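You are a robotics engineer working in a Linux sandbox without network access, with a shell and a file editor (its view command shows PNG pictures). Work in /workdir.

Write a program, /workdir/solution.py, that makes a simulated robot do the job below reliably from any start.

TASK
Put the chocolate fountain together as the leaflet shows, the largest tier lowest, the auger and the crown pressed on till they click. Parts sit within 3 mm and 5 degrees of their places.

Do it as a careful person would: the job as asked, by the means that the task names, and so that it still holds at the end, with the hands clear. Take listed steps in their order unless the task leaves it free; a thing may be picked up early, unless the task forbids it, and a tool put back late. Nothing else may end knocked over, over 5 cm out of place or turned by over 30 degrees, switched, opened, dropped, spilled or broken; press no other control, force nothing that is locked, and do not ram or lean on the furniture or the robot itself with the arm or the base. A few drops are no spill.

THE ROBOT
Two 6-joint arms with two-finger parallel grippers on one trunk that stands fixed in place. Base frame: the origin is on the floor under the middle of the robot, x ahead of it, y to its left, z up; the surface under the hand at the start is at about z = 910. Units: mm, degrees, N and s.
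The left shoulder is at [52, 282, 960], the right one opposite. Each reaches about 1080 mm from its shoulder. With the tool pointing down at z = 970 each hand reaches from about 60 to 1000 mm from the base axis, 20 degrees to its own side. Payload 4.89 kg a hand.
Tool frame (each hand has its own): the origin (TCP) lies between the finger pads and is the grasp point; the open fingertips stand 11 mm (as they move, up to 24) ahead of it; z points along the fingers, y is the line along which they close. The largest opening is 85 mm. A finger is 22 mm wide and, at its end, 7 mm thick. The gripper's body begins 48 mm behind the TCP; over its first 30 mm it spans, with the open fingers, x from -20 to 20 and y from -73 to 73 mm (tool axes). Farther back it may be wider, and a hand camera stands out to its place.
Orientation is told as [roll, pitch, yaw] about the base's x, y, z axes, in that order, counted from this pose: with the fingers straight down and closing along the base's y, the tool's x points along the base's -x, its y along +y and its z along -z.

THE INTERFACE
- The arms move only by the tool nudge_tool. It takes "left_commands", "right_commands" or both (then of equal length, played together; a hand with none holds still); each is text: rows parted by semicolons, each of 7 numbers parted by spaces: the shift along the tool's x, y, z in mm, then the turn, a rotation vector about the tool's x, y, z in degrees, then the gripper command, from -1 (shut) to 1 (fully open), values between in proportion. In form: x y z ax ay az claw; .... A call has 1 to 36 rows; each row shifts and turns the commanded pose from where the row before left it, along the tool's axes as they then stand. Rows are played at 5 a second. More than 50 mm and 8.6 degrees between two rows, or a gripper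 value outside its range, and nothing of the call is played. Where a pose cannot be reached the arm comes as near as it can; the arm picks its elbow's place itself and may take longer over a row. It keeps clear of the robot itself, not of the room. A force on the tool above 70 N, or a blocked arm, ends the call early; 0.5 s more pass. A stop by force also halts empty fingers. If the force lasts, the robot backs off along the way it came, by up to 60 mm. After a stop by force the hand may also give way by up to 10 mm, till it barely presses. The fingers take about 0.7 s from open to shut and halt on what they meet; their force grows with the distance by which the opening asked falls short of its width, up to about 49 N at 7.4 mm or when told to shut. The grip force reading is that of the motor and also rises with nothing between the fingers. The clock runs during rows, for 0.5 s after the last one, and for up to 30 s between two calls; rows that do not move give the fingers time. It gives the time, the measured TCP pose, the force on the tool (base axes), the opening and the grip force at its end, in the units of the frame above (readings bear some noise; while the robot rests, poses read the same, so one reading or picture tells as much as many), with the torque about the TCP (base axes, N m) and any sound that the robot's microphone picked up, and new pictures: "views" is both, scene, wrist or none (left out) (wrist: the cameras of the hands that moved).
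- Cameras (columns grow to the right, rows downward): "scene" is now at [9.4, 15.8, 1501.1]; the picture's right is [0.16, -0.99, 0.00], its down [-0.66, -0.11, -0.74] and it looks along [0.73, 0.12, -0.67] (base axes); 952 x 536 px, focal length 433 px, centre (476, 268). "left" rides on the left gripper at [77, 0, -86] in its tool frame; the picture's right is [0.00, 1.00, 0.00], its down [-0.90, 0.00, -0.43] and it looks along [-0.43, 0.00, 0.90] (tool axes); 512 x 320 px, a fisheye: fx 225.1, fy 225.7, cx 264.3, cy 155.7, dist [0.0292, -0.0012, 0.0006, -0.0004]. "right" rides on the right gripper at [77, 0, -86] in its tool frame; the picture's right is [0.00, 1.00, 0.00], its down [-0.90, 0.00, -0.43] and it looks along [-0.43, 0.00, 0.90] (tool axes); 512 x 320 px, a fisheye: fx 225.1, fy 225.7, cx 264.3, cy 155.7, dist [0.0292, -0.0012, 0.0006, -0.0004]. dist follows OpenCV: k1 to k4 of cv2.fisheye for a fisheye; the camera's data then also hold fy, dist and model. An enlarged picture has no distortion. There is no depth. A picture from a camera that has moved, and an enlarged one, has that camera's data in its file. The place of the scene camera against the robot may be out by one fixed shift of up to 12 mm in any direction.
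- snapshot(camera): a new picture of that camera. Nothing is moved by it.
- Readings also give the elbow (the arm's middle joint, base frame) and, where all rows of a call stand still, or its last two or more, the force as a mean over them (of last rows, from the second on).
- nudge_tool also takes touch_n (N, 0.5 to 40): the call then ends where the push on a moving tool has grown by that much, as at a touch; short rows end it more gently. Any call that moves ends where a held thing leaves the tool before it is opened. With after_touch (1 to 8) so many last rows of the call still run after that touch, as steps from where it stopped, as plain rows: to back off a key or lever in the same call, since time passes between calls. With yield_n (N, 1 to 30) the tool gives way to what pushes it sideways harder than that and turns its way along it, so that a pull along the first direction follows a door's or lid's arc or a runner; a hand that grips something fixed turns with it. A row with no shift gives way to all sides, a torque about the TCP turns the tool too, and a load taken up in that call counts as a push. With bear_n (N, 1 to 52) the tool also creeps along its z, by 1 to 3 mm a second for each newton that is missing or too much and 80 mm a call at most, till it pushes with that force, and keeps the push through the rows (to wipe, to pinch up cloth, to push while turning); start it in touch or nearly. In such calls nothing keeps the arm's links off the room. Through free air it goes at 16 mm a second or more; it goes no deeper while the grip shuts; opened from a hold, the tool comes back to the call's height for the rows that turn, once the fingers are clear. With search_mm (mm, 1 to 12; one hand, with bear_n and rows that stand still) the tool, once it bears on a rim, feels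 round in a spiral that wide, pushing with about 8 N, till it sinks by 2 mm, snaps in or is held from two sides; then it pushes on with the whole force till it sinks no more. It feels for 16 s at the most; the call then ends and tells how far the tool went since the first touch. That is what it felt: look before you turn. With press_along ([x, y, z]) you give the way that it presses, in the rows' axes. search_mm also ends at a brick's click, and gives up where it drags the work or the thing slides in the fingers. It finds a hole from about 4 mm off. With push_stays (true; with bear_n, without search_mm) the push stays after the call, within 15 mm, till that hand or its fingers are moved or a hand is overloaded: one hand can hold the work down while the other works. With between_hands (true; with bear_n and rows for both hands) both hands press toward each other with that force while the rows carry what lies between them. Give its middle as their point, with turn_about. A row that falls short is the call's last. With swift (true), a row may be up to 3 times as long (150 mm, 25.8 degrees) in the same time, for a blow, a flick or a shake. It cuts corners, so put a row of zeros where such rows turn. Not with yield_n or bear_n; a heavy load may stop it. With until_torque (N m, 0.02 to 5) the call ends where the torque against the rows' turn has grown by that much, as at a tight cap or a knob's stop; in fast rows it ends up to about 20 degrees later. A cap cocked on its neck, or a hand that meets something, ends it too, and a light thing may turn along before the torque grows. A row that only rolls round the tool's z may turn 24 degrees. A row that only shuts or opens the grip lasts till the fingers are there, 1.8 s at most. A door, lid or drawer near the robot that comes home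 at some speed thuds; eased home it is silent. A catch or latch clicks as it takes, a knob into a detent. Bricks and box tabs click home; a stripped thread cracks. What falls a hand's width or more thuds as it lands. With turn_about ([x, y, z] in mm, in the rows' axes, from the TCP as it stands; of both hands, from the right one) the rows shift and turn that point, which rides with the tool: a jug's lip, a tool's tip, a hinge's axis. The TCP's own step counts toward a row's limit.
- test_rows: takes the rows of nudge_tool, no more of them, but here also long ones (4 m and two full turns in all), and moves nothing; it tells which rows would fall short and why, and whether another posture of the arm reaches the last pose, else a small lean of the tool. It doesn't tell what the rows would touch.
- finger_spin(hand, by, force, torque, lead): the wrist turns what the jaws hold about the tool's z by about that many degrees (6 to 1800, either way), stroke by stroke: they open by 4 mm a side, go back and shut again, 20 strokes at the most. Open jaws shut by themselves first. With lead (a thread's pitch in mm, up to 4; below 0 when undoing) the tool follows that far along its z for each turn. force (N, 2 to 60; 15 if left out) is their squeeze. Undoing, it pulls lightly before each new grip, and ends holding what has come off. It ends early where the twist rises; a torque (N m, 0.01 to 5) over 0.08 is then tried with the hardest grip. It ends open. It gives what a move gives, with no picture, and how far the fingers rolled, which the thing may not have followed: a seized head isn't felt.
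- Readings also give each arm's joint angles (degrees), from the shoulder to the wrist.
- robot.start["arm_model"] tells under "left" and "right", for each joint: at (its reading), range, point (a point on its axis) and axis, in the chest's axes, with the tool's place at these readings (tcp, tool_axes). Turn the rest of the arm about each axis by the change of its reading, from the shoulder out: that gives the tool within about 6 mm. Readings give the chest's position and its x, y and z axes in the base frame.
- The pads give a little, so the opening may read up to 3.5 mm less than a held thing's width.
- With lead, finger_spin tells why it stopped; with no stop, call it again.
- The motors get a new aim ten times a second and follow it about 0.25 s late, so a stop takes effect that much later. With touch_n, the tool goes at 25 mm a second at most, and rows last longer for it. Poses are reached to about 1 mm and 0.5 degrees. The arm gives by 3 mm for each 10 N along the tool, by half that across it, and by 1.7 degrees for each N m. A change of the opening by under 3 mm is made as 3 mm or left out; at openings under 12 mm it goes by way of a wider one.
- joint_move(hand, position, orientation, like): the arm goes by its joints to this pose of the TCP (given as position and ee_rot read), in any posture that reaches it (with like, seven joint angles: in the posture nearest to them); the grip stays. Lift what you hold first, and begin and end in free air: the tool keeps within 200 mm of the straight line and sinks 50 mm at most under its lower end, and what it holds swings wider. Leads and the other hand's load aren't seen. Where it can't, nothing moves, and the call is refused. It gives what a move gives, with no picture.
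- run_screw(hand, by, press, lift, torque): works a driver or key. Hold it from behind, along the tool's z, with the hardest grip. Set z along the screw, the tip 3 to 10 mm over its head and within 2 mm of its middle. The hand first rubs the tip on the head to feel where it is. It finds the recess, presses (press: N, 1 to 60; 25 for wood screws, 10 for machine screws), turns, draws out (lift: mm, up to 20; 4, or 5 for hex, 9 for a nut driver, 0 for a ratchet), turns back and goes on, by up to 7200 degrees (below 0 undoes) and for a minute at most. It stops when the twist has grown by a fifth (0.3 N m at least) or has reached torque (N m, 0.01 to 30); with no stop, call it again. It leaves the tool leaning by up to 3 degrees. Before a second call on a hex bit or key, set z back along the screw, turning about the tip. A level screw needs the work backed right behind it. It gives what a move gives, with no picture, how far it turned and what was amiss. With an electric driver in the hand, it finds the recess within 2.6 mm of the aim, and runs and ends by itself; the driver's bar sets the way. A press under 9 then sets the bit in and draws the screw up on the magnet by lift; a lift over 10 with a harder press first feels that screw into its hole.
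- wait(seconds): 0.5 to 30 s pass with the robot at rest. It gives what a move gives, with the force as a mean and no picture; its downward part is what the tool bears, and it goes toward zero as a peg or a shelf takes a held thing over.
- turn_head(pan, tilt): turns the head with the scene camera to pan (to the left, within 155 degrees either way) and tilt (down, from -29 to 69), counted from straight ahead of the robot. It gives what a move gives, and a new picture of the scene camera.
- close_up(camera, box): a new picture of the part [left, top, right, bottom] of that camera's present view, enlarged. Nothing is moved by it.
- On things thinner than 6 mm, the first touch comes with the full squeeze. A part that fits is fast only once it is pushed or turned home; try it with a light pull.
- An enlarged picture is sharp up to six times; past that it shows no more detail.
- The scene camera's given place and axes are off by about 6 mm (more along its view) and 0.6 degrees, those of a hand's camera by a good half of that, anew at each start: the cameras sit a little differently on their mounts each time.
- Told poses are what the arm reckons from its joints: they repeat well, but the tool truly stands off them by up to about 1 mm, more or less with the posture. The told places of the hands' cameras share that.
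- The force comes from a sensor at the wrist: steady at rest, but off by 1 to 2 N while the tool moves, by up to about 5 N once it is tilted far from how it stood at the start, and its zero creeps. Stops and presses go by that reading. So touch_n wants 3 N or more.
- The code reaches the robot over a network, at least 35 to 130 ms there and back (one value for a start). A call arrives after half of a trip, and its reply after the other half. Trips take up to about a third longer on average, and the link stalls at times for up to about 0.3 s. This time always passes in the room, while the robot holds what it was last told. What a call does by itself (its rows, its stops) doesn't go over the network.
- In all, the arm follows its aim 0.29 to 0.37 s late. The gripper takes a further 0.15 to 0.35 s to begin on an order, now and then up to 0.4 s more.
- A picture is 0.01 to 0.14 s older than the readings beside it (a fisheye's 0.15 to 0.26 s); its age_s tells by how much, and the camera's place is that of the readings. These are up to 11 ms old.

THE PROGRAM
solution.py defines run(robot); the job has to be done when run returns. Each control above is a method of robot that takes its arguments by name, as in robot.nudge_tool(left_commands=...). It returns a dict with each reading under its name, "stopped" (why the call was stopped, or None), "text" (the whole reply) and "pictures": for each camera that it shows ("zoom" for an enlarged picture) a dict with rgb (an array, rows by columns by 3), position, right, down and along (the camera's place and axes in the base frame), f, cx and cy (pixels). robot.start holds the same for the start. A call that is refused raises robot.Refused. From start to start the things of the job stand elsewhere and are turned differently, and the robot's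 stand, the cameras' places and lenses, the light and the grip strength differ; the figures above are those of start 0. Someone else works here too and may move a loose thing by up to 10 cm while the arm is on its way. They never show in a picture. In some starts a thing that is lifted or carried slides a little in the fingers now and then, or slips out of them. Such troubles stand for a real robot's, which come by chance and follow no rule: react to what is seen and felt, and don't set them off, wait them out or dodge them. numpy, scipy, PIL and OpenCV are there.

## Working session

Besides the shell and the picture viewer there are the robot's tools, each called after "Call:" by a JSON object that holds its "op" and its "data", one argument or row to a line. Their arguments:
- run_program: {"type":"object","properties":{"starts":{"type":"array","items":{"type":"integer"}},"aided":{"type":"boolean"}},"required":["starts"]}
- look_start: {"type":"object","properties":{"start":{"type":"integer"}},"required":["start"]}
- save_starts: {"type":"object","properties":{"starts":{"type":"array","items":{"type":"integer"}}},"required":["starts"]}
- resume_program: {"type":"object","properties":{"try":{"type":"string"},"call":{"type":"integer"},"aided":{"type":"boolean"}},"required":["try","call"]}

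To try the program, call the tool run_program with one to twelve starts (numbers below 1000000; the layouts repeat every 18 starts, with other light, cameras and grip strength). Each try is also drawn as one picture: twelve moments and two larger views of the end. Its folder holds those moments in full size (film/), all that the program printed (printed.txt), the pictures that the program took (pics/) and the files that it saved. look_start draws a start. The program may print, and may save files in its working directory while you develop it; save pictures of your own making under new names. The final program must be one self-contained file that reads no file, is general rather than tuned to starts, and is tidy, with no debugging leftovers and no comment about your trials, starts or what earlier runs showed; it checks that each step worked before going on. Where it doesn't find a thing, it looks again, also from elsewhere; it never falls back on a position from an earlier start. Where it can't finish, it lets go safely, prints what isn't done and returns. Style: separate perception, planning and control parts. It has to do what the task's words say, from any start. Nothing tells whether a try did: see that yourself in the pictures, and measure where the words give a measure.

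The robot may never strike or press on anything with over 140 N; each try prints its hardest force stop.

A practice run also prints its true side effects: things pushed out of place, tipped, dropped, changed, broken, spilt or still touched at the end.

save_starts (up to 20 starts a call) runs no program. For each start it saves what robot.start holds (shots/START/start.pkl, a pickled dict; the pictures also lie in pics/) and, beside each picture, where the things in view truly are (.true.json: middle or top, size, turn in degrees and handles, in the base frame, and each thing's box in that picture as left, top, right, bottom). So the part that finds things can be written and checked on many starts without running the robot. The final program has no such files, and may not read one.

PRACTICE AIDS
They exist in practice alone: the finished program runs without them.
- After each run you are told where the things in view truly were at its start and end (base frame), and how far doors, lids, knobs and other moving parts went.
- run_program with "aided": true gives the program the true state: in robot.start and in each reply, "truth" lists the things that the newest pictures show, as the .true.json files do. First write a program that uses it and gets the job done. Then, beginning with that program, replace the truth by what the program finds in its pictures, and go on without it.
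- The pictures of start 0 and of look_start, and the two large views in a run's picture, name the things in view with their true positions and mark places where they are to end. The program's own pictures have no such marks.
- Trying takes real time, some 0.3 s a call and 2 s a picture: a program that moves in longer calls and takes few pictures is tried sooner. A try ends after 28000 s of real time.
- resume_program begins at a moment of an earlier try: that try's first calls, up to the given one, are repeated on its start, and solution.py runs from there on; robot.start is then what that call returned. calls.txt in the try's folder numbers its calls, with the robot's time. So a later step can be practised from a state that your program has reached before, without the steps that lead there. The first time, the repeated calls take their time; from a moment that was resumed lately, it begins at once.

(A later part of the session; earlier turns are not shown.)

```bash
cd /workdir && cat src/40_plan.py
```

```text
# =============================================================================
# Planning: the leaflet's steps and the ways to hold each part
# =============================================================================

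@dataclass(frozen=True)
class Band:
    """A round stretch of a part for the pads: its width, the lowest height that they may
    reach, and the angles between the fingers and the part's axis that suit it, best first."""
    width: float
    low: float
    leans: tuple


@dataclass(frozen=True)
class Step:
    """One step of the leaflet. Heights are those of the part's foot over the counter:
    `entry` where it first meets the fountain, `seat` where it is home."""
    part: Shape
    mate: Shape
    entry: float
    seat: float
    band: Band
    clicks: bool = False
    turning_bands: tuple = ()


STEPS = (
    Step(BOWL, BASE, 100, 70, Band(24.2, 5.2, (0, 10))),
    Step(AUGER, BOWL, 100, 88, Band(22.4, 121, (0, 20, 35)), clicks=True),
    Step(TOWER, AUGER, 262, 74, Band(30.4, 145, (0, 20, 35)),
         turning_bands=(Band(30.4, 145, (45, 55, 35)), Band(43.8, 25, (90, 110)), Band(43.8, 2, (90, 110, 125)))),
    Step(LARGE_TIER, TOWER, 262, 130, Band(46.8, 19, (48,))),
    Step(MEDIUM_TIER, TOWER, 262, 165, Band(42.4, 19, (48,))),
    Step(SMALL_TIER, TOWER, 262, 200, Band(38.0, 19, (0, 25, 45))),
    Step(GUIDE, TOWER, 262, 247, Band(30.0, 8.5, (0, 20)), turning_bands=(Band(30.0, 2, (0, 25, 45, 55)),)),
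    Step(CROWN, TOWER, 265, 242, Band(54.0, 22, (0, 20)), clicks=True),
)
HOVER_GAP = 10.0
FINGER_PLAY = 16.0
STAND_OFF = 70.0


def hand_axes(yaw=0.0, lean=0.0):
    """Tool axes with the fingers leaning from straight down toward the heading `yaw`."""
    return turn([0, 0, yaw]) @ turn([0, -lean, 0]) @ FINGERS_DOWN


def grip_on(band, yaw, lean, aside=0.0):
    """The tool's pose in a part's frame, with the part's axis across the ends of the pads."""
    axes, angle = hand_axes(yaw, lean), np.radians(lean)
    height = band.low + PAD_HALF_WIDTH * (abs(np.cos(angle)) + abs(np.sin(angle)))
    pads = turn([0, 0, yaw]) @ [-aside * np.sign(lean), 0.0, height]
    return Pose(axes, pads - (fingertip_reach(band.width) - PAD_HALF_WIDTH) * axes[:, 2])


def backed(pose, distance):
    return pose.moved(-distance * pose.axis)


def viewing_pose(target, distance, yaw=0.0, slant=15.0):
    """Tool pose whose camera sees the target, clear of the fingers, `slant` off the vertical."""
    axes = hand_axes(yaw, slant - 15.0)
    sight = hand_axes(yaw, slant)[:, 2]
    return Pose(axes, np.asarray(target, float) - distance * sight - axes @ CAMERA_ON_TOOL)


def parked_pose(side):
    return Pose(hand_axes(), np.array([430.0, 470.0 * SIDE_SIGN[side], 1290.0]))


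def calibration_poses(side):
    target = np.array([660.0, 230.0 * SIDE_SIGN[side], COUNTER_Z])
    looks = (0, 40), (-65, 12), (0, 5), (65, 12), (-25 * SIDE_SIGN[side], 35)
    return target, [viewing_pose(target, 420.0, yaw, slant) for yaw, slant in looks]


def way_between(side, start, end):
    """The straight way as a function of its share, turning the wrist the way round that it can.

    Also returns the way's length and its turn.
    """
    tip = rotvec_of(swing(start.axis, end.axis))
    roll = rotvec_of((turn(tip) @ start.R).T @ end.R)[2]
    roll += 360 * round((Posture(side, end).roll - Posture(side, start).roll - roll) / 360)

    def pose_at(share):
        return Pose(turn(tip * share) @ start.R @ turn([0, 0, roll * share]), start.p + (end.p - start.p) * share)

    return pose_at, np.linalg.norm(end.p - start.p), np.hypot(np.linalg.norm(tip), roll)


def between(side, start, end, step):
    """Poses along the straight way, at most `step` mm apart, easing in and out if it is long."""
    pose_at, length, angle = way_between(side, start, end)
    rows = max(length / step, angle / min(8.0, step / 4 + 1))
    speeds = np.ones(max(int(np.ceil(rows)), 1))
    if step > 8 and rows > 1:
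        speeds = np.concatenate([[0.35, 0.7], speeds[2:], [0.7, 0.35]])
    return [pose_at(share) for share in np.cumsum(speeds) / speeds.sum()]


# =============================================================================
# Planning: room to move
# =============================================================================

@dataclass(frozen=True)
class Load:
    """A part in a hand, with its pose in the tool's frame."""
    part: Shape
    in_hand: Pose


@dataclass(frozen=True)
class Pick:
    """A planned grip, and where the tool is to put the part down (None: on the fountain)."""
    side: str
    band: Band
    tool: Pose
    put_down: Pose = None


class World:
    """What is known of the counter: the board's pose and the pose of each part."""

    studs = (rod('peg', 12, 20), [70.0, -30.0, 0.0]), (rod('socket', 14, 14), [70.0, 60.0, 0.0])
    clutter_top = COUNTER_Z + 125.0

    def __init__(self, board, parts):
        self.board, self.parts = board, parts
        base = parts[BASE].p
        leaflet = itertools.product(np.arange(-110, 110, 12), (-105, -140, -200), np.arange(0, 275, 12))
        self.fixtures = [stud.skin + board(place) for stud, place in self.studs] + [base + list(leaflet)]

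    def on_axis(self, height):
        """The upright pose on the fountain's axis at a height over the counter."""
        return Pose.along([*self.parts[BASE].p[:2], COUNTER_Z + height])

    def floor(self, points, margin=0.0):
        on_board = np.all(np.abs(self.board.inverse()(points)[..., :2]) < BOARD_HALF + margin, axis=-1)
        return np.where(on_board, BOARD_Z, COUNTER_Z)

    def intrusion(self, points):
        """How deep points lie in the space behind the board, where other things stand."""
        behind = self.board.inverse()(points)[:, 0] - BOARD_HALF[0] - 25
        return np.maximum(np.minimum(behind, self.clutter_top - points[:, 2]), 0)

    def cloud(self, without=()):
        skins = [pose(part.skin) for part, pose in self.parts.items() if part not in without]
        return np.vstack(skins + self.fixtures)


def clearance(side, tool, hand, cloud, load=None):
    """How near the arm, its hand and its load come to a cloud of points, up to 40 mm."""
    local = tool.inverse()(cloud)
    near = local[np.all((local > [-95, -120, -285]) & (local < [140, 120, 65]), axis=1)]
    gaps = [40.0, Posture(side, tool).distance(cloud[::7]), hand.distance(near).min(initial=40.0)]
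    if load:
        local = load.in_hand.inverse()(local)
        near = local[np.linalg.norm(local - load.part.height / 2 * UP, axis=1) < load.part.bulk_radius + 40]
        gaps.append(load.part.distance(near).min(initial=40.0))
    return min(gaps)


def strain(side, tool):
    """A cost for how awkwardly the arm stands; infinite if it cannot stand so."""
    posture = Posture(side, tool)
    lean = angle_between(tool.axis, -UP)
    if not posture.possible or lean > 62 or posture.joints[3:, 2].min() < COUNTER_Z + 100:
        return np.inf
    return max(posture.stretch - 750, 0) / 25 + (posture.roll / 110) ** 2 + (lean / 60) ** 2


def crowding(gap):
    return np.inf if gap < 4 else (max(22 - gap, 0) / 8) ** 2


def cheapest(options, further_cost):
    """Of (cost, option) pairs, the one that costs least with its further cost added, or None."""
    best, least = None, np.inf
    for cost, option in sorted(options, key=lambda pair: pair[0]):
        if cost >= least:
            break
        cost += further_cost(option)
        if cost < least:
            best, least = option, cost
    return best


def plan_route(world, side, start, goal, opening, load=None):
    """The corners of the shortest way found that keeps clear of everything, or None."""
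    hand, cloud = Hand(opening), world.cloud(without=[load and load.part])

    def gap(tool):
        if not Posture(side, tool).possible:
            return -1.0
        points = tool(hand.corners)
        if load:
            points = np.vstack([points, (tool @ load.in_hand)(load.part.skin[::9])])
        headroom = (points[:, 2] - BOARD_Z).min()
        return min(clearance(side, tool, hand, cloud, load), headroom, 40 - 4 * world.intrusion(points).max())

    def raised(pose, height):
        return pose.moved(max(height - pose.p[2], 0.0) * UP)

    @functools.cache
    def free(first, second, margin):
        pose_at, length, angle = way_between(side, first, second)
        shares = np.linspace(0, 1, int(length / 25 + angle / 10) + 3)
        needed = min(margin, gap(start) - 2 if first is start else margin, gap(goal) - 2 if second is goal else margin)
        return all(gap(pose_at(share)) >= needed for share in np.concatenate([shares[1::2], shares[2::2]]))

    straight = way_between(side, start, goal)[0]
    heights = min(start.p[2], goal.p[2]) + np.arange(0, 330, 40)
    lifts = [start] + [raised(start, h) for h in heights if h > start.p[2] + 5]
    turns = [straight(share) for share in (0.35, 0.7, 1.0)]
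    turns = [Pose(p.R, np.array([p.p[0] - pull, p.p[1], h])) for p in turns for h in heights for pull in (0, 120)]
    routes = [[start, goal]] + [[start, lift, via, goal] for lift in lifts for via in turns]
    routes.sort(key=lambda route: sum(np.linalg.norm(a.p - b.p) for a, b in zip(route, route[1:])) + 20 * len(route))
    for margin in (22.0, 8.0):
        for route in routes:
            legs = [(a, b) for a, b in zip(route, route[1:]) if a is not b]
            if all(free(a, b, margin) for a, b in sorted(legs, key=lambda leg: leg[0] is not start)):
                return [b for _, b in legs]
    return None


# =============================================================================
# Planning: grips
# =============================================================================

def grips_at(world, part, pose, side, bands, asides=(0.0,)):
    """The grips on a part that an arm can reach above the part's support, as (cost, Pick)."""
    frame = Pose.along(pose.p, pose.axis)
    heading = np.degrees(np.arctan2(pose.axis[1], pose.axis[0])) if pose.tilt > 3 else 0.0
    yaws = heading + np.arange(0, 360, 15 if pose.tilt < 40 else 180)
    lowest = part.middle(pose)[2] - part.depth_below_middle(pose.axis)
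    options = []
    for order, band in enumerate(bands):
        corners = np.vstack([Hand(band.width).corners, Hand(band.width + FINGER_PLAY).corners])
        for (rank, size), yaw, aside in itertools.product(enumerate(band.leans), yaws, asides):
            for lean in {size, -size}:
                tool = frame @ grip_on(band, yaw, lean, aside)
                points = tool(corners)
                headroom = points[:, 2] - np.maximum(world.floor(points, 2.0), lowest)
                if headroom.min() < 2.0:
                    continue
                cost = strain(side, tool) + 0.5 * strain(side, backed(tool, STAND_OFF)) + 0.8 * rank + 0.3 * order
                cost += crowding(headroom[corners[:, 2] < -60].min()) / 3 + world.intrusion(points).mean() / 6
                options.append((cost + abs(aside) / 6 + 3 * abs(tool.R[2, 1]), Pick(side, band, tool)))
    return options


def grip_crowding(world, part):
    cloud = world.cloud(without=[part])

    def cost(pick):
        hand = Hand(min(pick.band.width + FINGER_PLAY, MAX_OPENING))
        gaps = [clearance(pick.side, backed(pick.tool, back), hand, cloud) for back in (0, STAND_OFF / 2, STAND_OFF)]
        return crowding(min(gaps))

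    return cost


def poses_over(target, in_hand):
    """Tool poses that bring a part held so to the target, turned every way about the target's axis."""
    return [target @ Pose(turn([0, 0, yaw]), np.zeros(3)) @ in_hand.inverse() for yaw in range(0, 360, 15)]


def plan_insertion(world, step, in_hand):
    """The right tool's pose that holds the part just over its entry into the fountain, or None."""
    drop = (step.entry + HOVER_GAP - step.seat) * UP
    cloud, hand = world.cloud(without=[BASE] + [s.part for s in STEPS[:STEPS.index(step) + 1]]), Hand(step.band.width)
    options = [(strain('right', tool) + strain('right', tool.moved(-drop)) + 3 * abs(tool.R[1, 0]), tool)
               for tool in poses_over(world.on_axis(step.entry + HOVER_GAP), in_hand)]
    return cheapest(options, lambda tool: crowding(clearance('right', tool.moved(-drop), hand, cloud)))


def plan_put_down(world, part, pick, in_hand, axes):
    """A tool pose that lays the part on a free place of the board with its axis along one of `axes`."""
    cloud, hand, load = world.cloud(without=[part]), Hand(pick.band.width + FINGER_PLAY), Load(part, in_hand)
    options = []
    for x, y, axis in itertools.product((-40, 0), (-210, -150, -90), axes):
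        middle = world.board([x, y, part.depth_below_middle(axis)])
        for tool in poses_over(Pose.along(middle - axis * part.height / 2, axis), in_hand):
            if tool(hand.corners)[:, 2].min() > BOARD_Z + 1 and abs(tool.R[2, 1]) < 0.14:
                options.append((strain(pick.side, tool) + 0.5 * strain(pick.side, backed(tool, STAND_OFF)), tool))
    return cheapest(options, lambda tool: crowding(clearance(pick.side, tool, hand, cloud, load) - 10))


def plan_pick(world, step):
    """The grip that brings the part on best: straight to the fountain if that can be done,
    else upright onto the board, else flat onto the board with its top toward the robot."""
    part, pose = step.part, world.parts[step.part]
    crowded = grip_crowding(world, part)

    def in_hand(pick):
        return pick.tool.inverse() @ pose

    def direct_cost(pick):
        cost = crowded(pick)
        return cost if cost < np.inf and plan_insertion(world, step, in_hand(pick)) else np.inf

    direct = cheapest(grips_at(world, part, pose, 'right', [step.band]), direct_cost)
    if direct:
        return direct
    asides = (0.0, 4.0, 7.0) if pose.tilt > 40 else (0.0,)
    options = [o for side in SIDE_SIGN for o in grips_at(world, part, pose, side, (step.band, *step.turning_bands), asides)]
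    for axes in ([UP], [turn([0, 0, yaw]) @ [-1.0, 0.0, 0.0] for yaw in (0, 30, 60)]):
        places = {}

        def turning_cost(pick):
            cost = crowded(pick)
            places[id(pick)] = cost < np.inf and plan_put_down(world, part, pick, in_hand(pick), axes)
            return cost + strain(pick.side, places[id(pick)]) / 4 if places[id(pick)] else np.inf

        pick = cheapest(options, turning_cost)
        if pick:
            return Pick(pick.side, pick.band, pick.tool, places[id(pick)])
    return None


def plan_view(world, side, target, looks):
    """The best tool pose for a look at the target, of looks (distance, yaw, slant) given best first."""
    cloud, hand = world.cloud(), Hand(MAX_OPENING)
    poses = [viewing_pose(target, *look) for look in looks]
    options = [(strain(side, pose) / 4 + rank / 4, pose) for rank, pose in enumerate(poses)]
    return cheapest(options, lambda pose: crowding(clearance(side, pose, hand, cloud) - 15))
```

```bash
cd /workdir && cat src/50_control.py src/60_job.py
```

```text
# =============================================================================
# Control
# =============================================================================

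class Mishap(Exception):
    """Something went wrong that a fresh look and another try may mend."""


class Link:
    """Passes calls to the robot and keeps the newest readings."""

    def __init__(self, robot):
        self.robot = robot
        self.reading = robot.start

    def call(self, name, **arguments):
        reply = getattr(self.robot, name)(**arguments)
        if 'left_position' in reply and 'right_position' in reply:
            self.reading = reply
        return reply


class Arm:
    """One arm with its gripper. Moves are reckoned from the measured pose."""

    def __init__(self, link, side):
        self.link, self.side = link, side
        self.claw = 1.0
        self.load = None

    def read(self, name):
        return self.link.reading[f'{self.side}_{name}']

    @property
    def pose(self):
        turned = Rotation.from_euler('xyz', self.read('ee_rot'), degrees=True).as_matrix()
        return Pose(turned @ FINGERS_DOWN, np.array(self.read('position'), float))

    @property
    def width(self):
        return float(self.read('width'))

    @property
    def force(self):
        return np.array(self.read('force'), float)

    @property
    def load_pose(self):
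        return self.pose @ self.load.in_hand

    def play(self, steps, **options):
        """Play steps (shift and turn in the tool's axes); returns the last reply."""
        for first in range(0, len(steps), 36):
            rows = ';'.join(' '.join(f'{v:.3f}' for v in (*step, self.claw)) for step in steps[first:first + 36])
            reply = self.link.call('nudge_tool', views='none', **{f'{self.side}_commands': rows}, **options)
            if reply['stopped']:
                break
        return reply

    def follow(self, poses, rest=2, **options):
        steps, here = [], self.pose
        for pose in poses:
            step = here.inverse() @ pose
            steps.append([*step.p, *rotvec_of(step.R)])
            here = pose
        return self.play(steps + [[0.0] * 6] * rest, **options)

    def move(self, target, step=40.0, rest=2, **options):
        return self.follow(between(self.side, self.pose, target, step), rest, **options)

    def shift(self, offset, step=20.0, rest=2, **options):
        return self.move(self.pose.moved(offset), step, rest, **options)

    def travel(self, corners):
        step = 30.0 if self.load else 42.0
        legs = zip([self.pose] + corners, corners)
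        return self.follow([pose for a, b in legs for pose in between(self.side, a, b, step)], rest=3)

    def feel_way(self, offset, step, force=6.0):
        """Shift gently; tells whether the whole way was free."""
        return not self.shift(offset, step, rest=1, touch_n=force)['stopped']

    def set_opening(self, width):
        self.claw = float(np.clip(2 * width / MAX_OPENING - 1, -1, 1))
        return self.play([[0.0] * 6] * 2)


class Eyes:
    """Takes enlarged pictures and gives them their calibrated cameras."""

    def __init__(self, link, arms):
        self.link, self.arms = link, arms
        self.whole = {name: View(name, picture) for name, picture in link.reading['pictures'].items()}
        self.on_tool = {side: arm.pose.inverse() @ self.whole[side].told for side, arm in arms.items()}
        self.mounts = dict.fromkeys(self.whole, IDENTITY)

    def turn_head(self, pan, tilt):
        self.whole['scene'] = View('scene', self.link.call('turn_head', pan=pan, tilt=tilt)['pictures']['scene'])

    def pixels_now(self, camera, points):
        view = self.whole[camera]
        told = view.told if camera == 'scene' else self.arms[camera].pose @ self.on_tool[camera]
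        view.pose = told @ self.mounts[camera]
        return view.project(points)

    def picture(self, camera, low, high):
        box = [int(round(v)) for v in (*low, *high)]
        return self.link.call('close_up', camera=camera, box=box)['pictures']['zoom']

    def close_up(self, camera, points, margin=15.0):
        """A view that holds the points with a margin in mm, or None if they are out of sight."""
        size = self.whole[camera].size
        around = np.reshape(points, (-1, 1, 3)) + margin * np.vstack([np.eye(3), -np.eye(3)])
        pixels = np.clip(self.pixels_now(camera, around.reshape(-1, 3)), 0, size)
        low, high = pixels.min(0), pixels.max(0)
        if min(high - low) < 8:
            return None
        half = np.maximum((high - low) / 2, size[1] / 12)
        middle = np.clip((low + high) / 2, half, size - half)
        return View(camera, self.picture(camera, middle - half, middle + half), self.mounts[camera])

    def panorama(self, points, zoom=3.5):
        """One large view of the scene camera that holds the points, joined from enlarged tiles."""
        size = self.whole['scene'].size
        pixels = np.clip(self.pixels_now('scene', points), 0, size)
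        low, high, tile = pixels.min(0), pixels.max(0), np.round(size / zoom)
        counts = np.ceil((high - low) / (tile - 3)).astype(int)
        starts = [np.linspace(low[k], max(high[k] - tile[k], low[k]), counts[k]).round() for k in (0, 1)]
        corners = [np.minimum(corner, size - tile) for corner in itertools.product(*starts)]
        tiles = [self.picture('scene', corner, corner + tile) for corner in corners]
        return View('scene', join_tiles(tiles), self.mounts['scene'])


# =============================================================================
# The job
# =============================================================================

def other(side):
    return 'left' if side == 'right' else 'right'


def correction(old, new):
    """The smallest motion that takes a round part from one pose to another."""
    rotation = swing(old.axis, new.axis)
    return Pose(rotation, new.p - rotation @ old.p)


class Job:
    def __init__(self, robot):
        self.link = Link(robot)
        self.arms = {side: Arm(self.link, side) for side in SIDE_SIGN}
        self.eyes = Eyes(self.link, self.arms)
        self.world = None
        self.seated = [BASE]

    # --- moving ---------------------------------------------------------------

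    def go(self, side, goal):
        arm = self.arms[side]
        if np.linalg.norm(arm.pose.p - goal.p) < 2 and np.linalg.norm(rotvec_of(arm.pose.R.T @ goal.R)) < 1:
            return
        route = plan_route(self.world, side, arm.pose, goal, arm.width, arm.load)
        if not route:
            raise Mishap(f'no free way for the {side} hand')
        stopped = arm.travel(route)['stopped']
        if stopped or np.linalg.norm(arm.pose.p - goal.p) > 6:
            raise Mishap(f'the {side} hand did not get there ({stopped})')

    def park(self, side):
        self.go(side, parked_pose(side))

    # --- looking --------------------------------------------------------------

    def calibrate(self):
        self.eyes.turn_head(0, 42)
        for side, arm in self.arms.items():
            arm.move(parked_pose(side), rest=0)
        views = []
        for side, arm in self.arms.items():
            target, poses = calibration_poses(side)
            for pose in poses:
                arm.move(pose, rest=3)
                views.append(self.eyes.close_up(side, target, 200))
            arm.move(parked_pose(side))
        panorama = self.eyes.panorama(np.array(list(itertools.product((380, 920), (-520, 520), (910, 1100)))))
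        self.eyes.mounts, _ = calibrate(views + [panorama])
        return panorama, views

    def look(self, cameras, points, margin=15.0):
        return list(filter(None, (self.eyes.close_up(camera, points, margin) for camera in cameras)))

    def covers(self, part):
        """All that may hide some of a part."""
        hands = [(Hand(arm.width), arm.pose) for arm in self.arms.values()]
        return hands + [(shape, pose) for shape, pose in self.world.parts.items() if shape is not part]

    def confirm(self, part, cameras):
        """Fit a loose part again where it was last seen."""
        guess = self.world.parts[part]
        views = self.look(cameras, part.hull(guess))
        doubt = Doubt(3.0, 1.0, 0.3) if guess.tilt < 2 else Doubt(3.0, 2.0, 4.0)
        fit = fit_part(part, guess, views, doubt, self.covers(part))
        note('confirm', part, guess, fit, views)
        if fit.match < 0.25:
            raise Mishap(f'the {part.name} is not where it was')
        self.world.parts[part] = fit.pose

    def watch_fountain(self, height):
        """Bring the left hand's camera to the side of the fountain."""
        looks = [(distance, yaw, slant) for slant in (68, 55, 42) for distance in (330, 400) for yaw in (-90, -70, -110)]
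        pose = plan_view(self.world, 'left', self.world.on_axis(height).p, looks)
        if pose:
            self.arms['left'].set_opening(MAX_OPENING)
            self.go('left', pose)

    def sight_on_fountain(self, step):
        """Measure the held part against the fountain, each camera being set by the mate that it sees."""
        arm, world = self.arms['right'], self.world
        world.parts[step.part] = arm.load_pose
        mate = world.parts[step.mate]
        around = step.mate.hull(mate)
        around[:, 2] = np.maximum(around[:, 2], around[:, 2].max() - 75)
        views = self.look(('scene', 'left', 'right'), np.vstack([around, step.part.hull(arm.load_pose)]), 8.0)
        fit = agree_on(step.mate, mate, views, self.covers(step.mate))
        note('mate', step.mate, mate, fit, views)
        if fit.match < 0.2:
            raise Mishap('the fountain is not where it was')
        for part in self.seated:
            world.parts[part] = world.parts[part].moved((fit.pose.p - mate.p) * [1, 1, 0])
        held = fit_part(step.part, arm.load_pose, views, Doubt(2.5, 2.5, 2.5), self.covers(step.part))
        note('held', step.part, arm.load_pose, held, views)
        if held.match < 0.2:
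            raise Mishap(f'the {step.part.name} is not seen in the hand')
        arm.load = Load(step.part, arm.pose.inverse() @ held.pose)

    # --- handling -------------------------------------------------------------

    def take(self, step):
        part = step.part
        for _ in range(3):
            pick = plan_pick(self.world, step)
            if not pick:
                raise Mishap(f'no grip found for the {part.name}')
            arm, planned = self.arms[pick.side], self.world.parts[part]
            self.park(other(pick.side))
            arm.set_opening(MAX_OPENING)
            self.go(pick.side, backed(pick.tool, STAND_OFF))
            self.confirm(part, (pick.side, 'scene'))
            found = self.world.parts[part]
            if np.linalg.norm(found.p - planned.p) < 5 and angle_between(found.axis, planned.axis) < 4:
                break
        tool = correction(planned, found) @ pick.tool
        arm.set_opening(pick.band.width + FINGER_PLAY)
        arm.move(backed(tool, 45), 20.0, rest=1)
        if not (arm.feel_way(backed(tool, 10).p - arm.pose.p, 5.0) and arm.feel_way(tool.p - arm.pose.p, 2.5)):
            raise Mishap(f'the fingers met something on the way to the {part.name}')
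        arm.set_opening(0)
        say('gripped', arm.width, arm.read('grasp_force'), arm.force, arm.pose.p - tool.p)
        if not -4.0 < arm.width - pick.band.width < 2.0:
            raise Mishap(f'the grip on the {part.name} is not as planned')
        arm.load = Load(part, arm.pose.inverse() @ found)
        if arm.shift(30 * UP, 8.0, rest=1)['stopped']:
            raise Mishap(f'the {part.name} did not come up')
        say('lifted', arm.width, arm.force)
        return pick

    def let_go(self, side, width):
        arm = self.arms[side]
        self.world.parts[arm.load.part], arm.load = arm.load_pose, None
        arm.set_opening(width + FINGER_PLAY)
        arm.move(backed(arm.pose, STAND_OFF), 15.0)

    def put_down(self, pick):
        arm = self.arms[pick.side]
        self.go(pick.side, pick.put_down.moved(30 * UP))
        arm.shift(-22 * UP, 8.0, rest=1)
        arm.feel_way(-14 * UP, 1.2, force=4.0)
        say('put down', arm.load_pose.p, arm.force)
        self.let_go(pick.side, pick.band.width)

    def line_up(self, step):
        arm = self.arms['right']
        hover = plan_insertion(self.world, step, arm.load.in_hand)
        if not hover:
            raise Mishap(f'the {step.part.name} cannot be brought over the fountain')
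        self.go('right', hover.moved(5 * UP))
        self.watch_fountain(step.entry + step.part.height / 3)
        for _ in range(3):
            self.sight_on_fountain(step)
            held, wanted = arm.load_pose, self.world.on_axis(step.entry + HOVER_GAP)
            arm.move(correction(held, wanted) @ arm.pose, 6.0, rest=3)
            say('corrected', wanted.p - held.p, held.tilt, 'left', wanted.p - arm.load_pose.p, arm.load_pose.tilt)
            if np.linalg.norm((held.p - wanted.p)[:2]) < 3 and held.tilt < 1.2:
                break

    def lower(self, step):
        arm = self.arms['right']
        for height, pace in ((step.entry - 22, 2.0), (step.seat + 18, 4.0), (step.seat - 4, 1.5)):
            height = max(height, step.seat - 4)
            if arm.load_pose.p[2] > COUNTER_Z + height + 1:
                free = arm.feel_way(self.world.on_axis(height).p - arm.load_pose.p, pace)
                say('lower', height, free, arm.load_pose.p - self.world.on_axis(0).p, arm.force, self.link.reading['stopped'])
                if not free:
                    break
```

```bash
cd /workdir && cat dev/build.sh dev/dbg.py dev/tail_a.py dev/load.py dev/shownote.py dev/t12.py dev/t9.py
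```

```text
#!/bin/bash
# usage: build.sh [dev tail files...]
cd /workdir; cat src/*.py "$@" > solution.py; python3 -m py_compile solution.py

import pickle,time
from PIL import Image
np.set_printoptions(precision=2,suppress=True,linewidth=200)
NAMES={'fountain motor base':'base','fountain bowl':'bowl','fountain tower':'tower','large tier':'large tier','medium tier':'medium tier','small tier':'small tier','auger guide':'guide','auger':'auger','fountain crown':'crown'}
SHAPES={s.name:s for s in (BASE,BOWL,AUGER,TOWER,LARGE_TIER,MEDIUM_TIER,SMALL_TIER,GUIDE,CROWN)}
_N=[0];_JOB=[None]
def say(*a):
    j=_JOB[0]
    print(f"[{j.link.count}]" if j else '',*[f'{x:.2f}' if isinstance(x,float) else x for x in a])
def _dump(v): return dict(camera=v.camera,rgb=v.rgb,R=v.pose.R,p=v.pose.p,f=v.f,c=v.centre)
def note(tag,part,guess,fit,views):
    _N[0]+=1
    say(f'#{_N[0]}',tag,part.name,fit.pose.p,'d',fit.pose.p-guess.p,'tilt',fit.pose.tilt,'m',fit.match,np.array(fit.by_view))
    j=_JOB[0]
    pickle.dump(dict(tag=tag,part=part.name,guess=(guess.R,guess.p),fit=(fit.pose.R,fit.pose.p),views=[_dump(v) for v in views],
        hands=[(a.width,a.pose.R,a.pose.p) for a in j.arms.values()],parts={s.name:(p.R,p.p) for s,p in j.world.parts.items()} if j.world else {}),open(f'note{_N[0]:03d}.pkl','wb'))
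_call=Link.call
def _counted(self,name,**k):
    self.count+=1
    r=_call(self,name,**k)
    for key in r:
        if 'sound' in key and r[key]: say('SOUND',key,r[key])
    return r
Link.call=_counted;Link.count=0
def truth_of(reply): return {NAMES.get(t['name'],t['name']):t for t in reply['truth']}
def resumed(robot):
    pics={c:robot.snapshot(camera=c)['pictures'][c] for c in ('scene','left','right')}
    robot.start['pictures']=pics
    job=Job(robot);_JOB[0]=job
    return job

def run(robot):
    job=Job(robot);_JOB[0]=job
    T=truth_of(robot.start)
    pano,views=job.calibrate()
    b=T['fountain parts board'];parts={}
    for n,s in SHAPES.items():
        g=Pose.along(np.array(T[n]['centre'])-UP*s.height/2)
        fits=[fit_part(s,g@Pose(turn([0,0,a]),np.zeros(3)),[pano]+views,Doubt(3,1,0.3)) for a in (range(0,360,30) if s.spins else [0])]
        f=max(fits,key=lambda f:f.match);parts[s]=f.pose;print(n,f.pose.p,round(f.match,2))
    job.world=World(Pose(turn([0,0,b['yaw']+90]),np.array([*b['centre'][:2],BOARD_Z])),parts)
    arm=job.arms['right']
    for step in STEPS:
        say('==',step.part.name)
        while True:
            pick=job.take(step)
            if not pick.put_down: break
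            job.put_down(pick)
        job.line_up(step)
        job.lower(step)
        if step.clicks:
            down=arm.pose.R.T@-UP
            r=arm.play([[0]*6]*12,bear_n=48,press_along=list(map(float,down)))
            say('pressed',arm.load_pose.p-job.world.on_axis(0).p,arm.force,r['text'],list(r))
        job.let_go('right',step.band.width)
        job.seated.append(step.part)
        g=job.world.parts[step.part]
        vs=job.look(('scene','left','right'),step.part.hull(g))
        f=fit_part(step.part,g,vs,Doubt(2,3,2),job.covers(step.part));note('seat',step.part,g,f,vs)
        say('seat',f.pose.p-job.world.on_axis(0).p)
        job.world.parts[step.part]=correction(f.pose,job.world.on_axis(step.seat))@f.pose
    job.park('left');job.park('right')
import glob,json,os,sys,time,pickle
import numpy as np
from PIL import Image
np.set_printoptions(precision=2,suppress=True,linewidth=200)
SRC=''.join(open(f).read() for f in sorted(glob.glob('/workdir/src/*.py')))
open('/tmp/_lib.py','w').write(SRC)
exec(compile(SRC,'/tmp/_lib.py','exec'),globals())
def pic(fn):
    d=json.load(open(fn[:-4]+'.json')); d['rgb']=np.array(Image.open(fn).convert('RGB')); return d
def undump(d,mounts=None):
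    v=View(d['camera'],dict(rgb=d['rgb'],right=d['R'][:,0],down=d['R'][:,1],along=d['R'][:,2],position=d['p'],f=d['f'][0],cx=d['c'][0]+.5,cy=d['c'][1]+.5))
    if mounts: v.pose=v.told@Pose(*mounts[d['camera']])
    return v
SHAPES={s.name:s for s in (BASE,BOWL,AUGER,TOWER,LARGE_TIER,MEDIUM_TIER,SMALL_TIER,GUIDE,CROWN)}
def overlay(v,items,S=1,crop=True,size=None):
    im=cv2.resize((255*(v.rgb/255.)**0.8).astype(np.uint8),None,fx=S,fy=S,interpolation=cv2.INTER_CUBIC);allp=[]
    for shape,pose in items:
        P,T=shape.outline(pose,v.pose.p,2.0);u=(v.project(P)+.5)*S-.5;allp.append(u)
        for x,y in u: cv2.circle(im,(int(x*16),int(y*16)),10,(255,0,0),-1,cv2.LINE_AA,4)
    if crop:
        u=np.vstack(allp);c=(u.min(0)+u.max(0))/2;h=(u.max(0)-u.min(0)).max()/2*1.15
        size=size or 400
        M=np.array([[size/2/h,0,size/2-c[0]*size/2/h],[0,size/2/h,size/2-c[1]*size/2/h]])
        im=cv2.warpAffine(im,M,(size,size),flags=cv2.INTER_AREA)
    return im
def grid(ims,cols,out='/workdir/pics/a.png'):
    H=max(i.shape[0] for i in ims);W=max(i.shape[1] for i in ims);M=np.zeros((H*((len(ims)+cols-1)//cols),W*cols,3),np.uint8)
    for k,i in enumerate(ims): M[k//cols*H:k//cols*H+i.shape[0],k%cols*W:k%cols*W+i.shape[1]]=i
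    Image.fromarray(M).save(out)
NAMES={'fountain motor base':'base','fountain bowl':'bowl','fountain tower':'tower','large tier':'large tier','medium tier':'medium tier','small tier':'small tier','auger guide':'guide','auger':'auger','fountain crown':'crown'}
def truth_of(i):
    f=glob.glob(f'/workdir/shots/{i%18}/**/*scene*.true.json',recursive=True)[0]
    T=json.load(open(f)); T=T if isinstance(T,list) else T['things']
    return {NAMES.get(t['name'],t['name']):t for t in T}
AXES={(1,'tower'):(90,-3),(3,'tower'):(90,0),(8,'tower'):(90,0),(13,'tower'):(90,0),(7,'tower'):(90,-22),(0,'guide'):(26,0),(11,'guide'):(58,-40),(15,'guide'):(90,2),(17,'crown'):(20,90)}
def true_world(i):
    T=truth_of(i);b=T['fountain parts board'];parts={}
    for n,s in SHAPES.items():
        t=T[n];tilt,h=AXES.get((i%18,n),(t['tilt'],90));ax=turn([0,0,h])@turn([0,tilt,0])@UP
        parts[s]=Pose.along(np.array(t['centre'])-ax*s.height/2,ax)
    return World(Pose(turn([0,0,b['yaw']+90]),np.array([*b['centre'][:2],BOARD_Z])),parts)
def survey(s):
    D=pickle.load(open(f'/workdir/runs/010_start{s}/data.pkl','rb'))
    return D['truth'],[undump(v,D['mounts']) for v in D['cal']]
SURVEYS=(18,19,20,21,23,24,25,26,29,31,33,35)
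exec(open('/workdir/dev/load.py').read())
def load_note(run,k):
    N=pickle.load(open(glob.glob(f'/workdir/runs/{run}*/note{k:03d}.pkl')[0],'rb'))
    N['views']=[undump(v) for v in N['views']];N['fit']=Pose(*N['fit']);N['guess']=Pose(*N['guess']);N['part']=SHAPES[N['part']]
    N['parts']={SHAPES[n]:Pose(*p) for n,p in N['parts'].items()};N['hands']=[(Hand(w),Pose(R,p)) for w,R,p in N['hands']]
    return N
if __name__=='__main__':
    ims=[];plain='-p' in sys.argv;full='-f' in sys.argv
    for k in [int(a) for a in sys.argv[2:] if a[0]!='-']:
        N=load_note(sys.argv[1],k)
        for v in N['views']:
            if plain:
                h=v.rgb.shape[0];x=(v.rgb.shape[1]-h)//2;ims.append(cv2.resize(v.rgb[:,x:x+h],(420,420),interpolation=cv2.INTER_AREA))
            elif full:
                im=overlay(v,[(N['part'],N['fit'])],crop=False);h=v.rgb.shape[0];x=(v.rgb.shape[1]-h)//2;ims.append(cv2.resize(im[:,x:x+h],(420,420),interpolation=cv2.INTER_AREA))
            else: ims.append(overlay(v,[(N['part'],N['fit'])],S=2,size=420))
    grid(ims,3)
exec(open('/workdir/dev/load.py').read())
ORDER=('base','bowl','auger','tower','large tier','medium tier','small tier','crown','guide')
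for s in map(int,sys.argv[1:]):
    T,V=survey(s);pano=V[-1];t0=time.time()
    pano.cache['edges']=E=EdgeMap(pano,np.array([600,0,920.]));b=find_board(E)
    reg=(b.p[:2]+(-130,-560),b.p[:2]+(300,400));found=[];line=f'{s}'
    for n in ORDER:
        t0=time.time();sh=SHAPES[n]
        fs=find_part(sh,(0,),[pano],V,reg,found)
        up=fs[0].match
        if T[n]['tilt'] or n in ('small tier','medium tier','crown','guide'): fs=sorted(fs+find_part(sh,sh.rests,[pano],V,reg,found),key=lambda f:-f.match)
        err=[np.linalg.norm(sh.middle(f.pose)-T[n]['centre']) for f in fs]
        tr=next((f for f,e in zip(fs,err) if e<12),None);fa=next(f for f,e in zip(fs,err) if e>=25)
        if tr: found.append((sh,tr.pose))
        line+=f" | {n[:3]} {tr.match if tr else 0:.2f}/{fa.match:.2f}"+(f" t{tr.pose.tilt:.0f}/{T[n]['tilt']} up{up:.2f}" if tr and (T[n]['tilt'] or tr.pose.tilt>3) else '')
    print(line)
exec(open('/workdir/dev/load.py').read())
def desc(side,t):
    q=Posture(side,t);return f"{side[0]} lean{angle_between(t.axis,-UP):.0f} hd{np.degrees(np.arctan2(t.axis[1],t.axis[0])):.0f} roll{q.roll:.0f} st{q.stretch:.0f}"
for i in map(int,sys.argv[1:]):
    w=true_world(i);print('layout',i);here={s:parked_pose(s) for s in SIDE_SIGN}
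    for st in STEPS:
        for k in range(4):
            t0=time.time();p=plan_pick(w,st);t1=time.time()
            if not p: print('  ',st.part.name,'NO PLAN');break
            ih=p.tool.inverse()@w.parts[st.part]
            r1=plan_route(w,p.side,here[p.side],backed(p.tool,STAND_OFF),85)
            goal=p.put_down.moved(30*UP) if p.put_down else plan_insertion(w,st,ih)
            r2=plan_route(w,p.side,p.tool.moved(30*UP),goal,p.band.width,Load(st.part,ih))
            print('  ',st.part.name,desc(p.side,p.tool),f'rel{angle_between(ih.axis,-UP):.0f} w{p.band.width} low{p.band.low}','->','BOARD' if p.put_down else '',desc(p.side,goal),'routes',r1 and len(r1),r2 and len(r2),f'{t1-t0:.1f}+{time.time()-t1:.1f}s')
            if p.put_down: w.parts[st.part]=p.put_down@ih;here[p.side]=backed(p.put_down,STAND_OFF)
            else:
                here['right']=goal.moved(40*UP);break
        w.parts[st.part]=w.on_axis(st.seat)
```

View /workdir/start0/pics/000_scene.png

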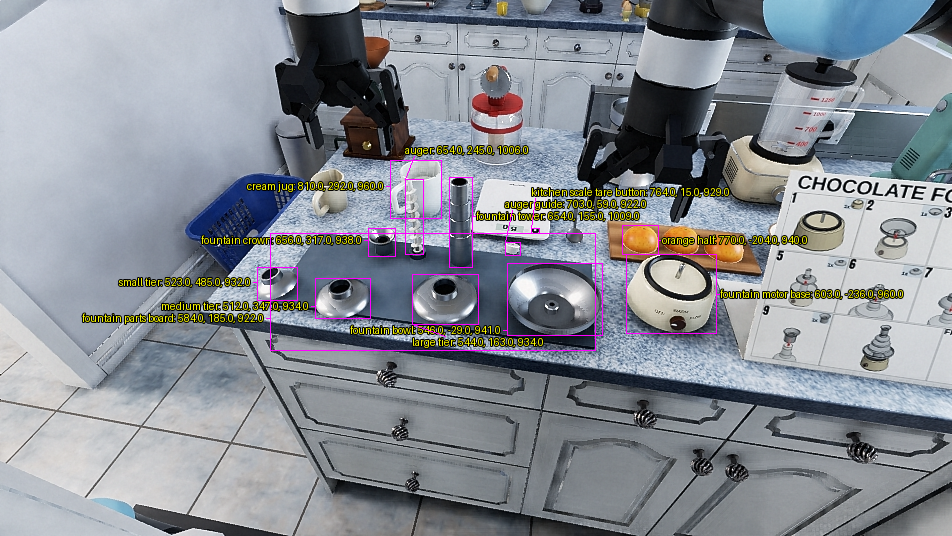

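```bash
cd /workdir && ls runs runs/011_start4 | head -90; cat runs/011_start4/printed.txt | cut -c1-220 | tail -70
```

```text
runs:
002_start1
003_start15
004_start2
005_start2
006_start14
007_start9
008_start9
009_start4
010_start18
010_start19
010_start20
010_start21
010_start23
010_start24
010_start25
010_start26
010_start29
010_start31
010_start33
010_start35
011_start4
012_start4
013_start4
014_start4
015_start4

runs/011_start4:
calls.txt
film
film.png
note001.pkl
note002.pkl
note003.pkl
note004.pkl
note005.pkl
note006.pkl
note007.pkl
note008.pkl
note009.pkl
note010.pkl
note011.pkl
note012.pkl
note013.pkl
note014.pkl
note015.pkl
note016.pkl
note017.pkl
note018.pkl
note019.pkl
note020.pkl
note021.pkl
note022.pkl
note023.pkl
note024.pkl
note025.pkl
note026.pkl
note027.pkl
note028.pkl
note029.pkl
note030.pkl
note031.pkl
pics
printed.txt
solution.py
[101] lower 92 True [ 0.13 -0.11 92.98] [ 1.3  0.9 -1.2] None
[102] lower 70 False [-0.07 -0.31 73.99] [1.6 0.7 0.9] stopped in row 17 (right hand): the force on the tool changed by as much as was asked; the commanded pose now lies on the row's line, as far along as the tool got
[107] #12 seat tower [ 591.36 -270.94  984.41] d [ 0.29 -1.17  0.42] tilt 0.20 m 0.37 [0.47 0.32 0.33]
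[107] seat [ 0.22 -1.48 74.41]
[107] == large tier
[112] #13 confirm large tier [502.6  115.53 919.28] d [ 0.47 -0.42  0.02] tilt 0.28 m 0.52 [0.58 0.43]
[117] gripped 46.40 44.10 [ 0.3 -0.2  0.4] [-0.63 -0.46  0.08]
[118] lifted 46.40 [ 0.8  0.5 -1.3]
[124] #14 mate tower [ 589.84 -270.2   984.86] d [-1.3  -0.74  0.86] tilt 0.00 m 0.48 [0.53 0.34 0.54]
[124] #15 held large tier [ 589.55 -271.07 1186.94] d [-1.42 -0.33  0.88] tilt 0.24 m 0.50 [0.6  0.69 0.32]
[125] corrected [ 0.29  0.88 -4.94] 0.24 left [ 0.39 -0.22  0.36] 0.24
[126] lower 240 True [ -0.69   0.02 240.54] [ 2.7  1.4 -0.3] None
[127] lower 148 True [  0.01   0.32 148.64] [ 2.5  1.1 -0.6] None
[128] lower 126 False [ -0.32   0.19 134.56] [3.  1.5 1.3] stopped in row 14 (right hand): the force on the tool changed by as much as was asked; the commanded pose now lies on the row's line, as far along as the tool go
[133] #16 seat large tier [ 590.86 -270.44 1040.06] d [ 1.34 -0.43 -4.5 ] tilt 0.27 m 0.36 [0.57 0.14 0.43]
[133] seat [  1.02  -0.24 130.06]
[133] == medium tier
[138] #17 confirm medium tier [535.54 259.43 919.86] d [-0.58 -1.91  0.68] tilt 0.04 m 0.72 [0.77 0.16]
[143] gripped 42.90 44.60 [0.6 0.3 0.2] [ 0.25 -0.08  0.4 ]
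[144] lifted 42.90 [ 0.9  0.8 -1.3]
[150] #18 mate tower [ 591.27 -270.83  982.9 ] d [ 1.44 -0.64 -1.1 ] tilt 0.00 m 0.46 [0.5  0.43 0.43]
[150] #19 held medium tier [ 592.29 -270.66 1185.9 ] d [ 2.2   0.24 -1.02] tilt 0.30 m 0.44 [0.31 0.77 0.29]
[151] corrected [-1.01 -0.17 -3.9 ] 0.30 left [-0.11 -0.83  0.2 ] 0.32
[152] lower 240 True [ -0.59  -0.87 239.9 ] [ 2.6  1.2 -0.3] None
[153] lower 183 False [ -0.79   0.33 199.4 ] [2.4 1.6 0.4] stopped in row 14 (right hand): the force on the tool changed by as much as was asked; the commanded pose now lies on the row's line, as far along as the tool go
[158] #20 seat medium tier [ 591.21 -267.25 1111.05] d [0.73 3.25 1.65] tilt 1.64 m 0.10 [0.13 0.07 0.11]
[158] seat [ -0.06   3.58 201.05]
[158] == small tier
[163] #21 confirm small tier [536.15 428.2  919.75] d [-0.43 -2.75  0.36] tilt 0.10 m 0.52 [0.71 0.09]
[168] gripped 38.10 44.00 [-0.2  0.   0.4] [ 0.41 -0.36  0.63]
[169] lifted 38.10 [ 0.1  0.3 -0.9]
[175] #22 mate tower [ 590.81 -270.41  984.53] d [-0.47  0.43  0.53] tilt 0.00 m 0.49 [0.56 0.46 0.44]
[175] #23 held small tier [ 594.52 -271.54 1187.7 ] d [ 1.63 -0.71  0.24] tilt 0.14 m 0.54 [0.67 0.67 0.36]
[176] corrected [-3.72  1.14 -5.7 ] 0.14 left [-0.22 -0.36 -0.1 ] 0.14
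[179] #24 mate tower [ 591.2  -270.71  982.95] d [ 0.39 -0.31 -1.05] tilt 0.00 m 0.40 [0.44 0.38 0.39]
[179] #25 held small tier [ 591.33 -270.96 1180.98] d [ 0.31 -0.91 -1.12] tilt 0.31 m 0.43 [0.56 0.38 0.36]
[180] corrected [-0.14  0.24  1.02] 0.31 left [-0.24  0.24 -0.08] 0.31
[181] lower 240 True [  0.34  -0.44 240.78] [2.  1.3 0.6] None
[182] lower 218 True [ -0.36   0.36 218.48] [2.3 1.7 0.3] None
[183] lower 196 False [  0.54   0.26 199.78] [2.8 1.1 1.5] stopped in row 16 (right hand): the force on the tool changed by as much as was asked; the commanded pose now lies on the row's line, as far along as the tool go
[188] #26 seat small tier [ 591.12 -270.04 1110.2 ] d [-0.62  0.41  0.42] tilt 0.46 m 0.37 [0.5  0.16 0.45]
[188] seat [ -0.08   0.67 200.2 ]
[188] == guide
[193] #27 confirm guide [663.78 263.08 918.99] d [ 0.27 -0.97 -0.32] tilt 0.14 m 0.58 [0.94 0.26]
[198] gripped 29.30 44.80 [ 0.1 -0.1  0.4] [-0.09 -0.35 -0.01]
[199] lifted 29.30 [ 0.2  0.6 -0.8]
[205] #28 mate tower [ 591.31 -269.94  983.38] d [ 0.11  0.77 -0.62] tilt 0.00 m 0.62 [0.59 0.6  0.65]
[205] #29 held guide [ 591.93 -270.29 1188.5 ] d [-0.15 -0.2  -0.59] tilt 0.16 m 0.56 [0.65 0.44 0.55]
[206] corrected [-0.62  0.35 -6.5 ] 0.16 left [0.28 0.45 0.3 ] 0.16
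[207] lower 243 False [  0.22   0.05 251.5 ] [ 0.9  0.8 -0.9] stopped in row 14 (right hand): the force on the tool changed by as much as was asked; the commanded pose now lies on the row's line, as far along as the tool
[212] #30 seat guide [ 590.47 -270.38 1163.15] d [-1.06 -0.49  1.65] tilt 0.97 m 0.53 [0.65 0.14 0.82]
[212] seat [ -0.84  -0.44 253.15]
[212] == crown
[217] #31 confirm crown [664.51 380.41 920.46] d [-1.09 -0.97  1.2 ] tilt 0.32 m 0.63 [0.72 0.55]
[222] gripped 53.70 44.60 [0.4 0.1 0.6] [-0.21 -0.54 -0.16]
[223] lifted 53.70 [-0.3  0.3 -0.7]
Traceback (most recent call last):
  File "solution.py", line 1293, in run
    job.put_down(pick)
    ~~~~~~~~~~~~^^^^^^
  File "solution.py", line 1220, in put_down
    self.go(pick.side, pick.put_down.moved(30 * UP))
    ~~~~~~~^^^^^^^^^^^^^^^^^^^^^^^^^^^^^^^^^^^^^^^^^
  File "solution.py", line 1112, in go
    raise Mishap(f'the {side} hand did not get there ({stopped})')
<run_path>.Mishap: the left hand did not get there (stopped in row 13 (left hand): the held thing left the tool; the commanded pose is now the measured one)
```

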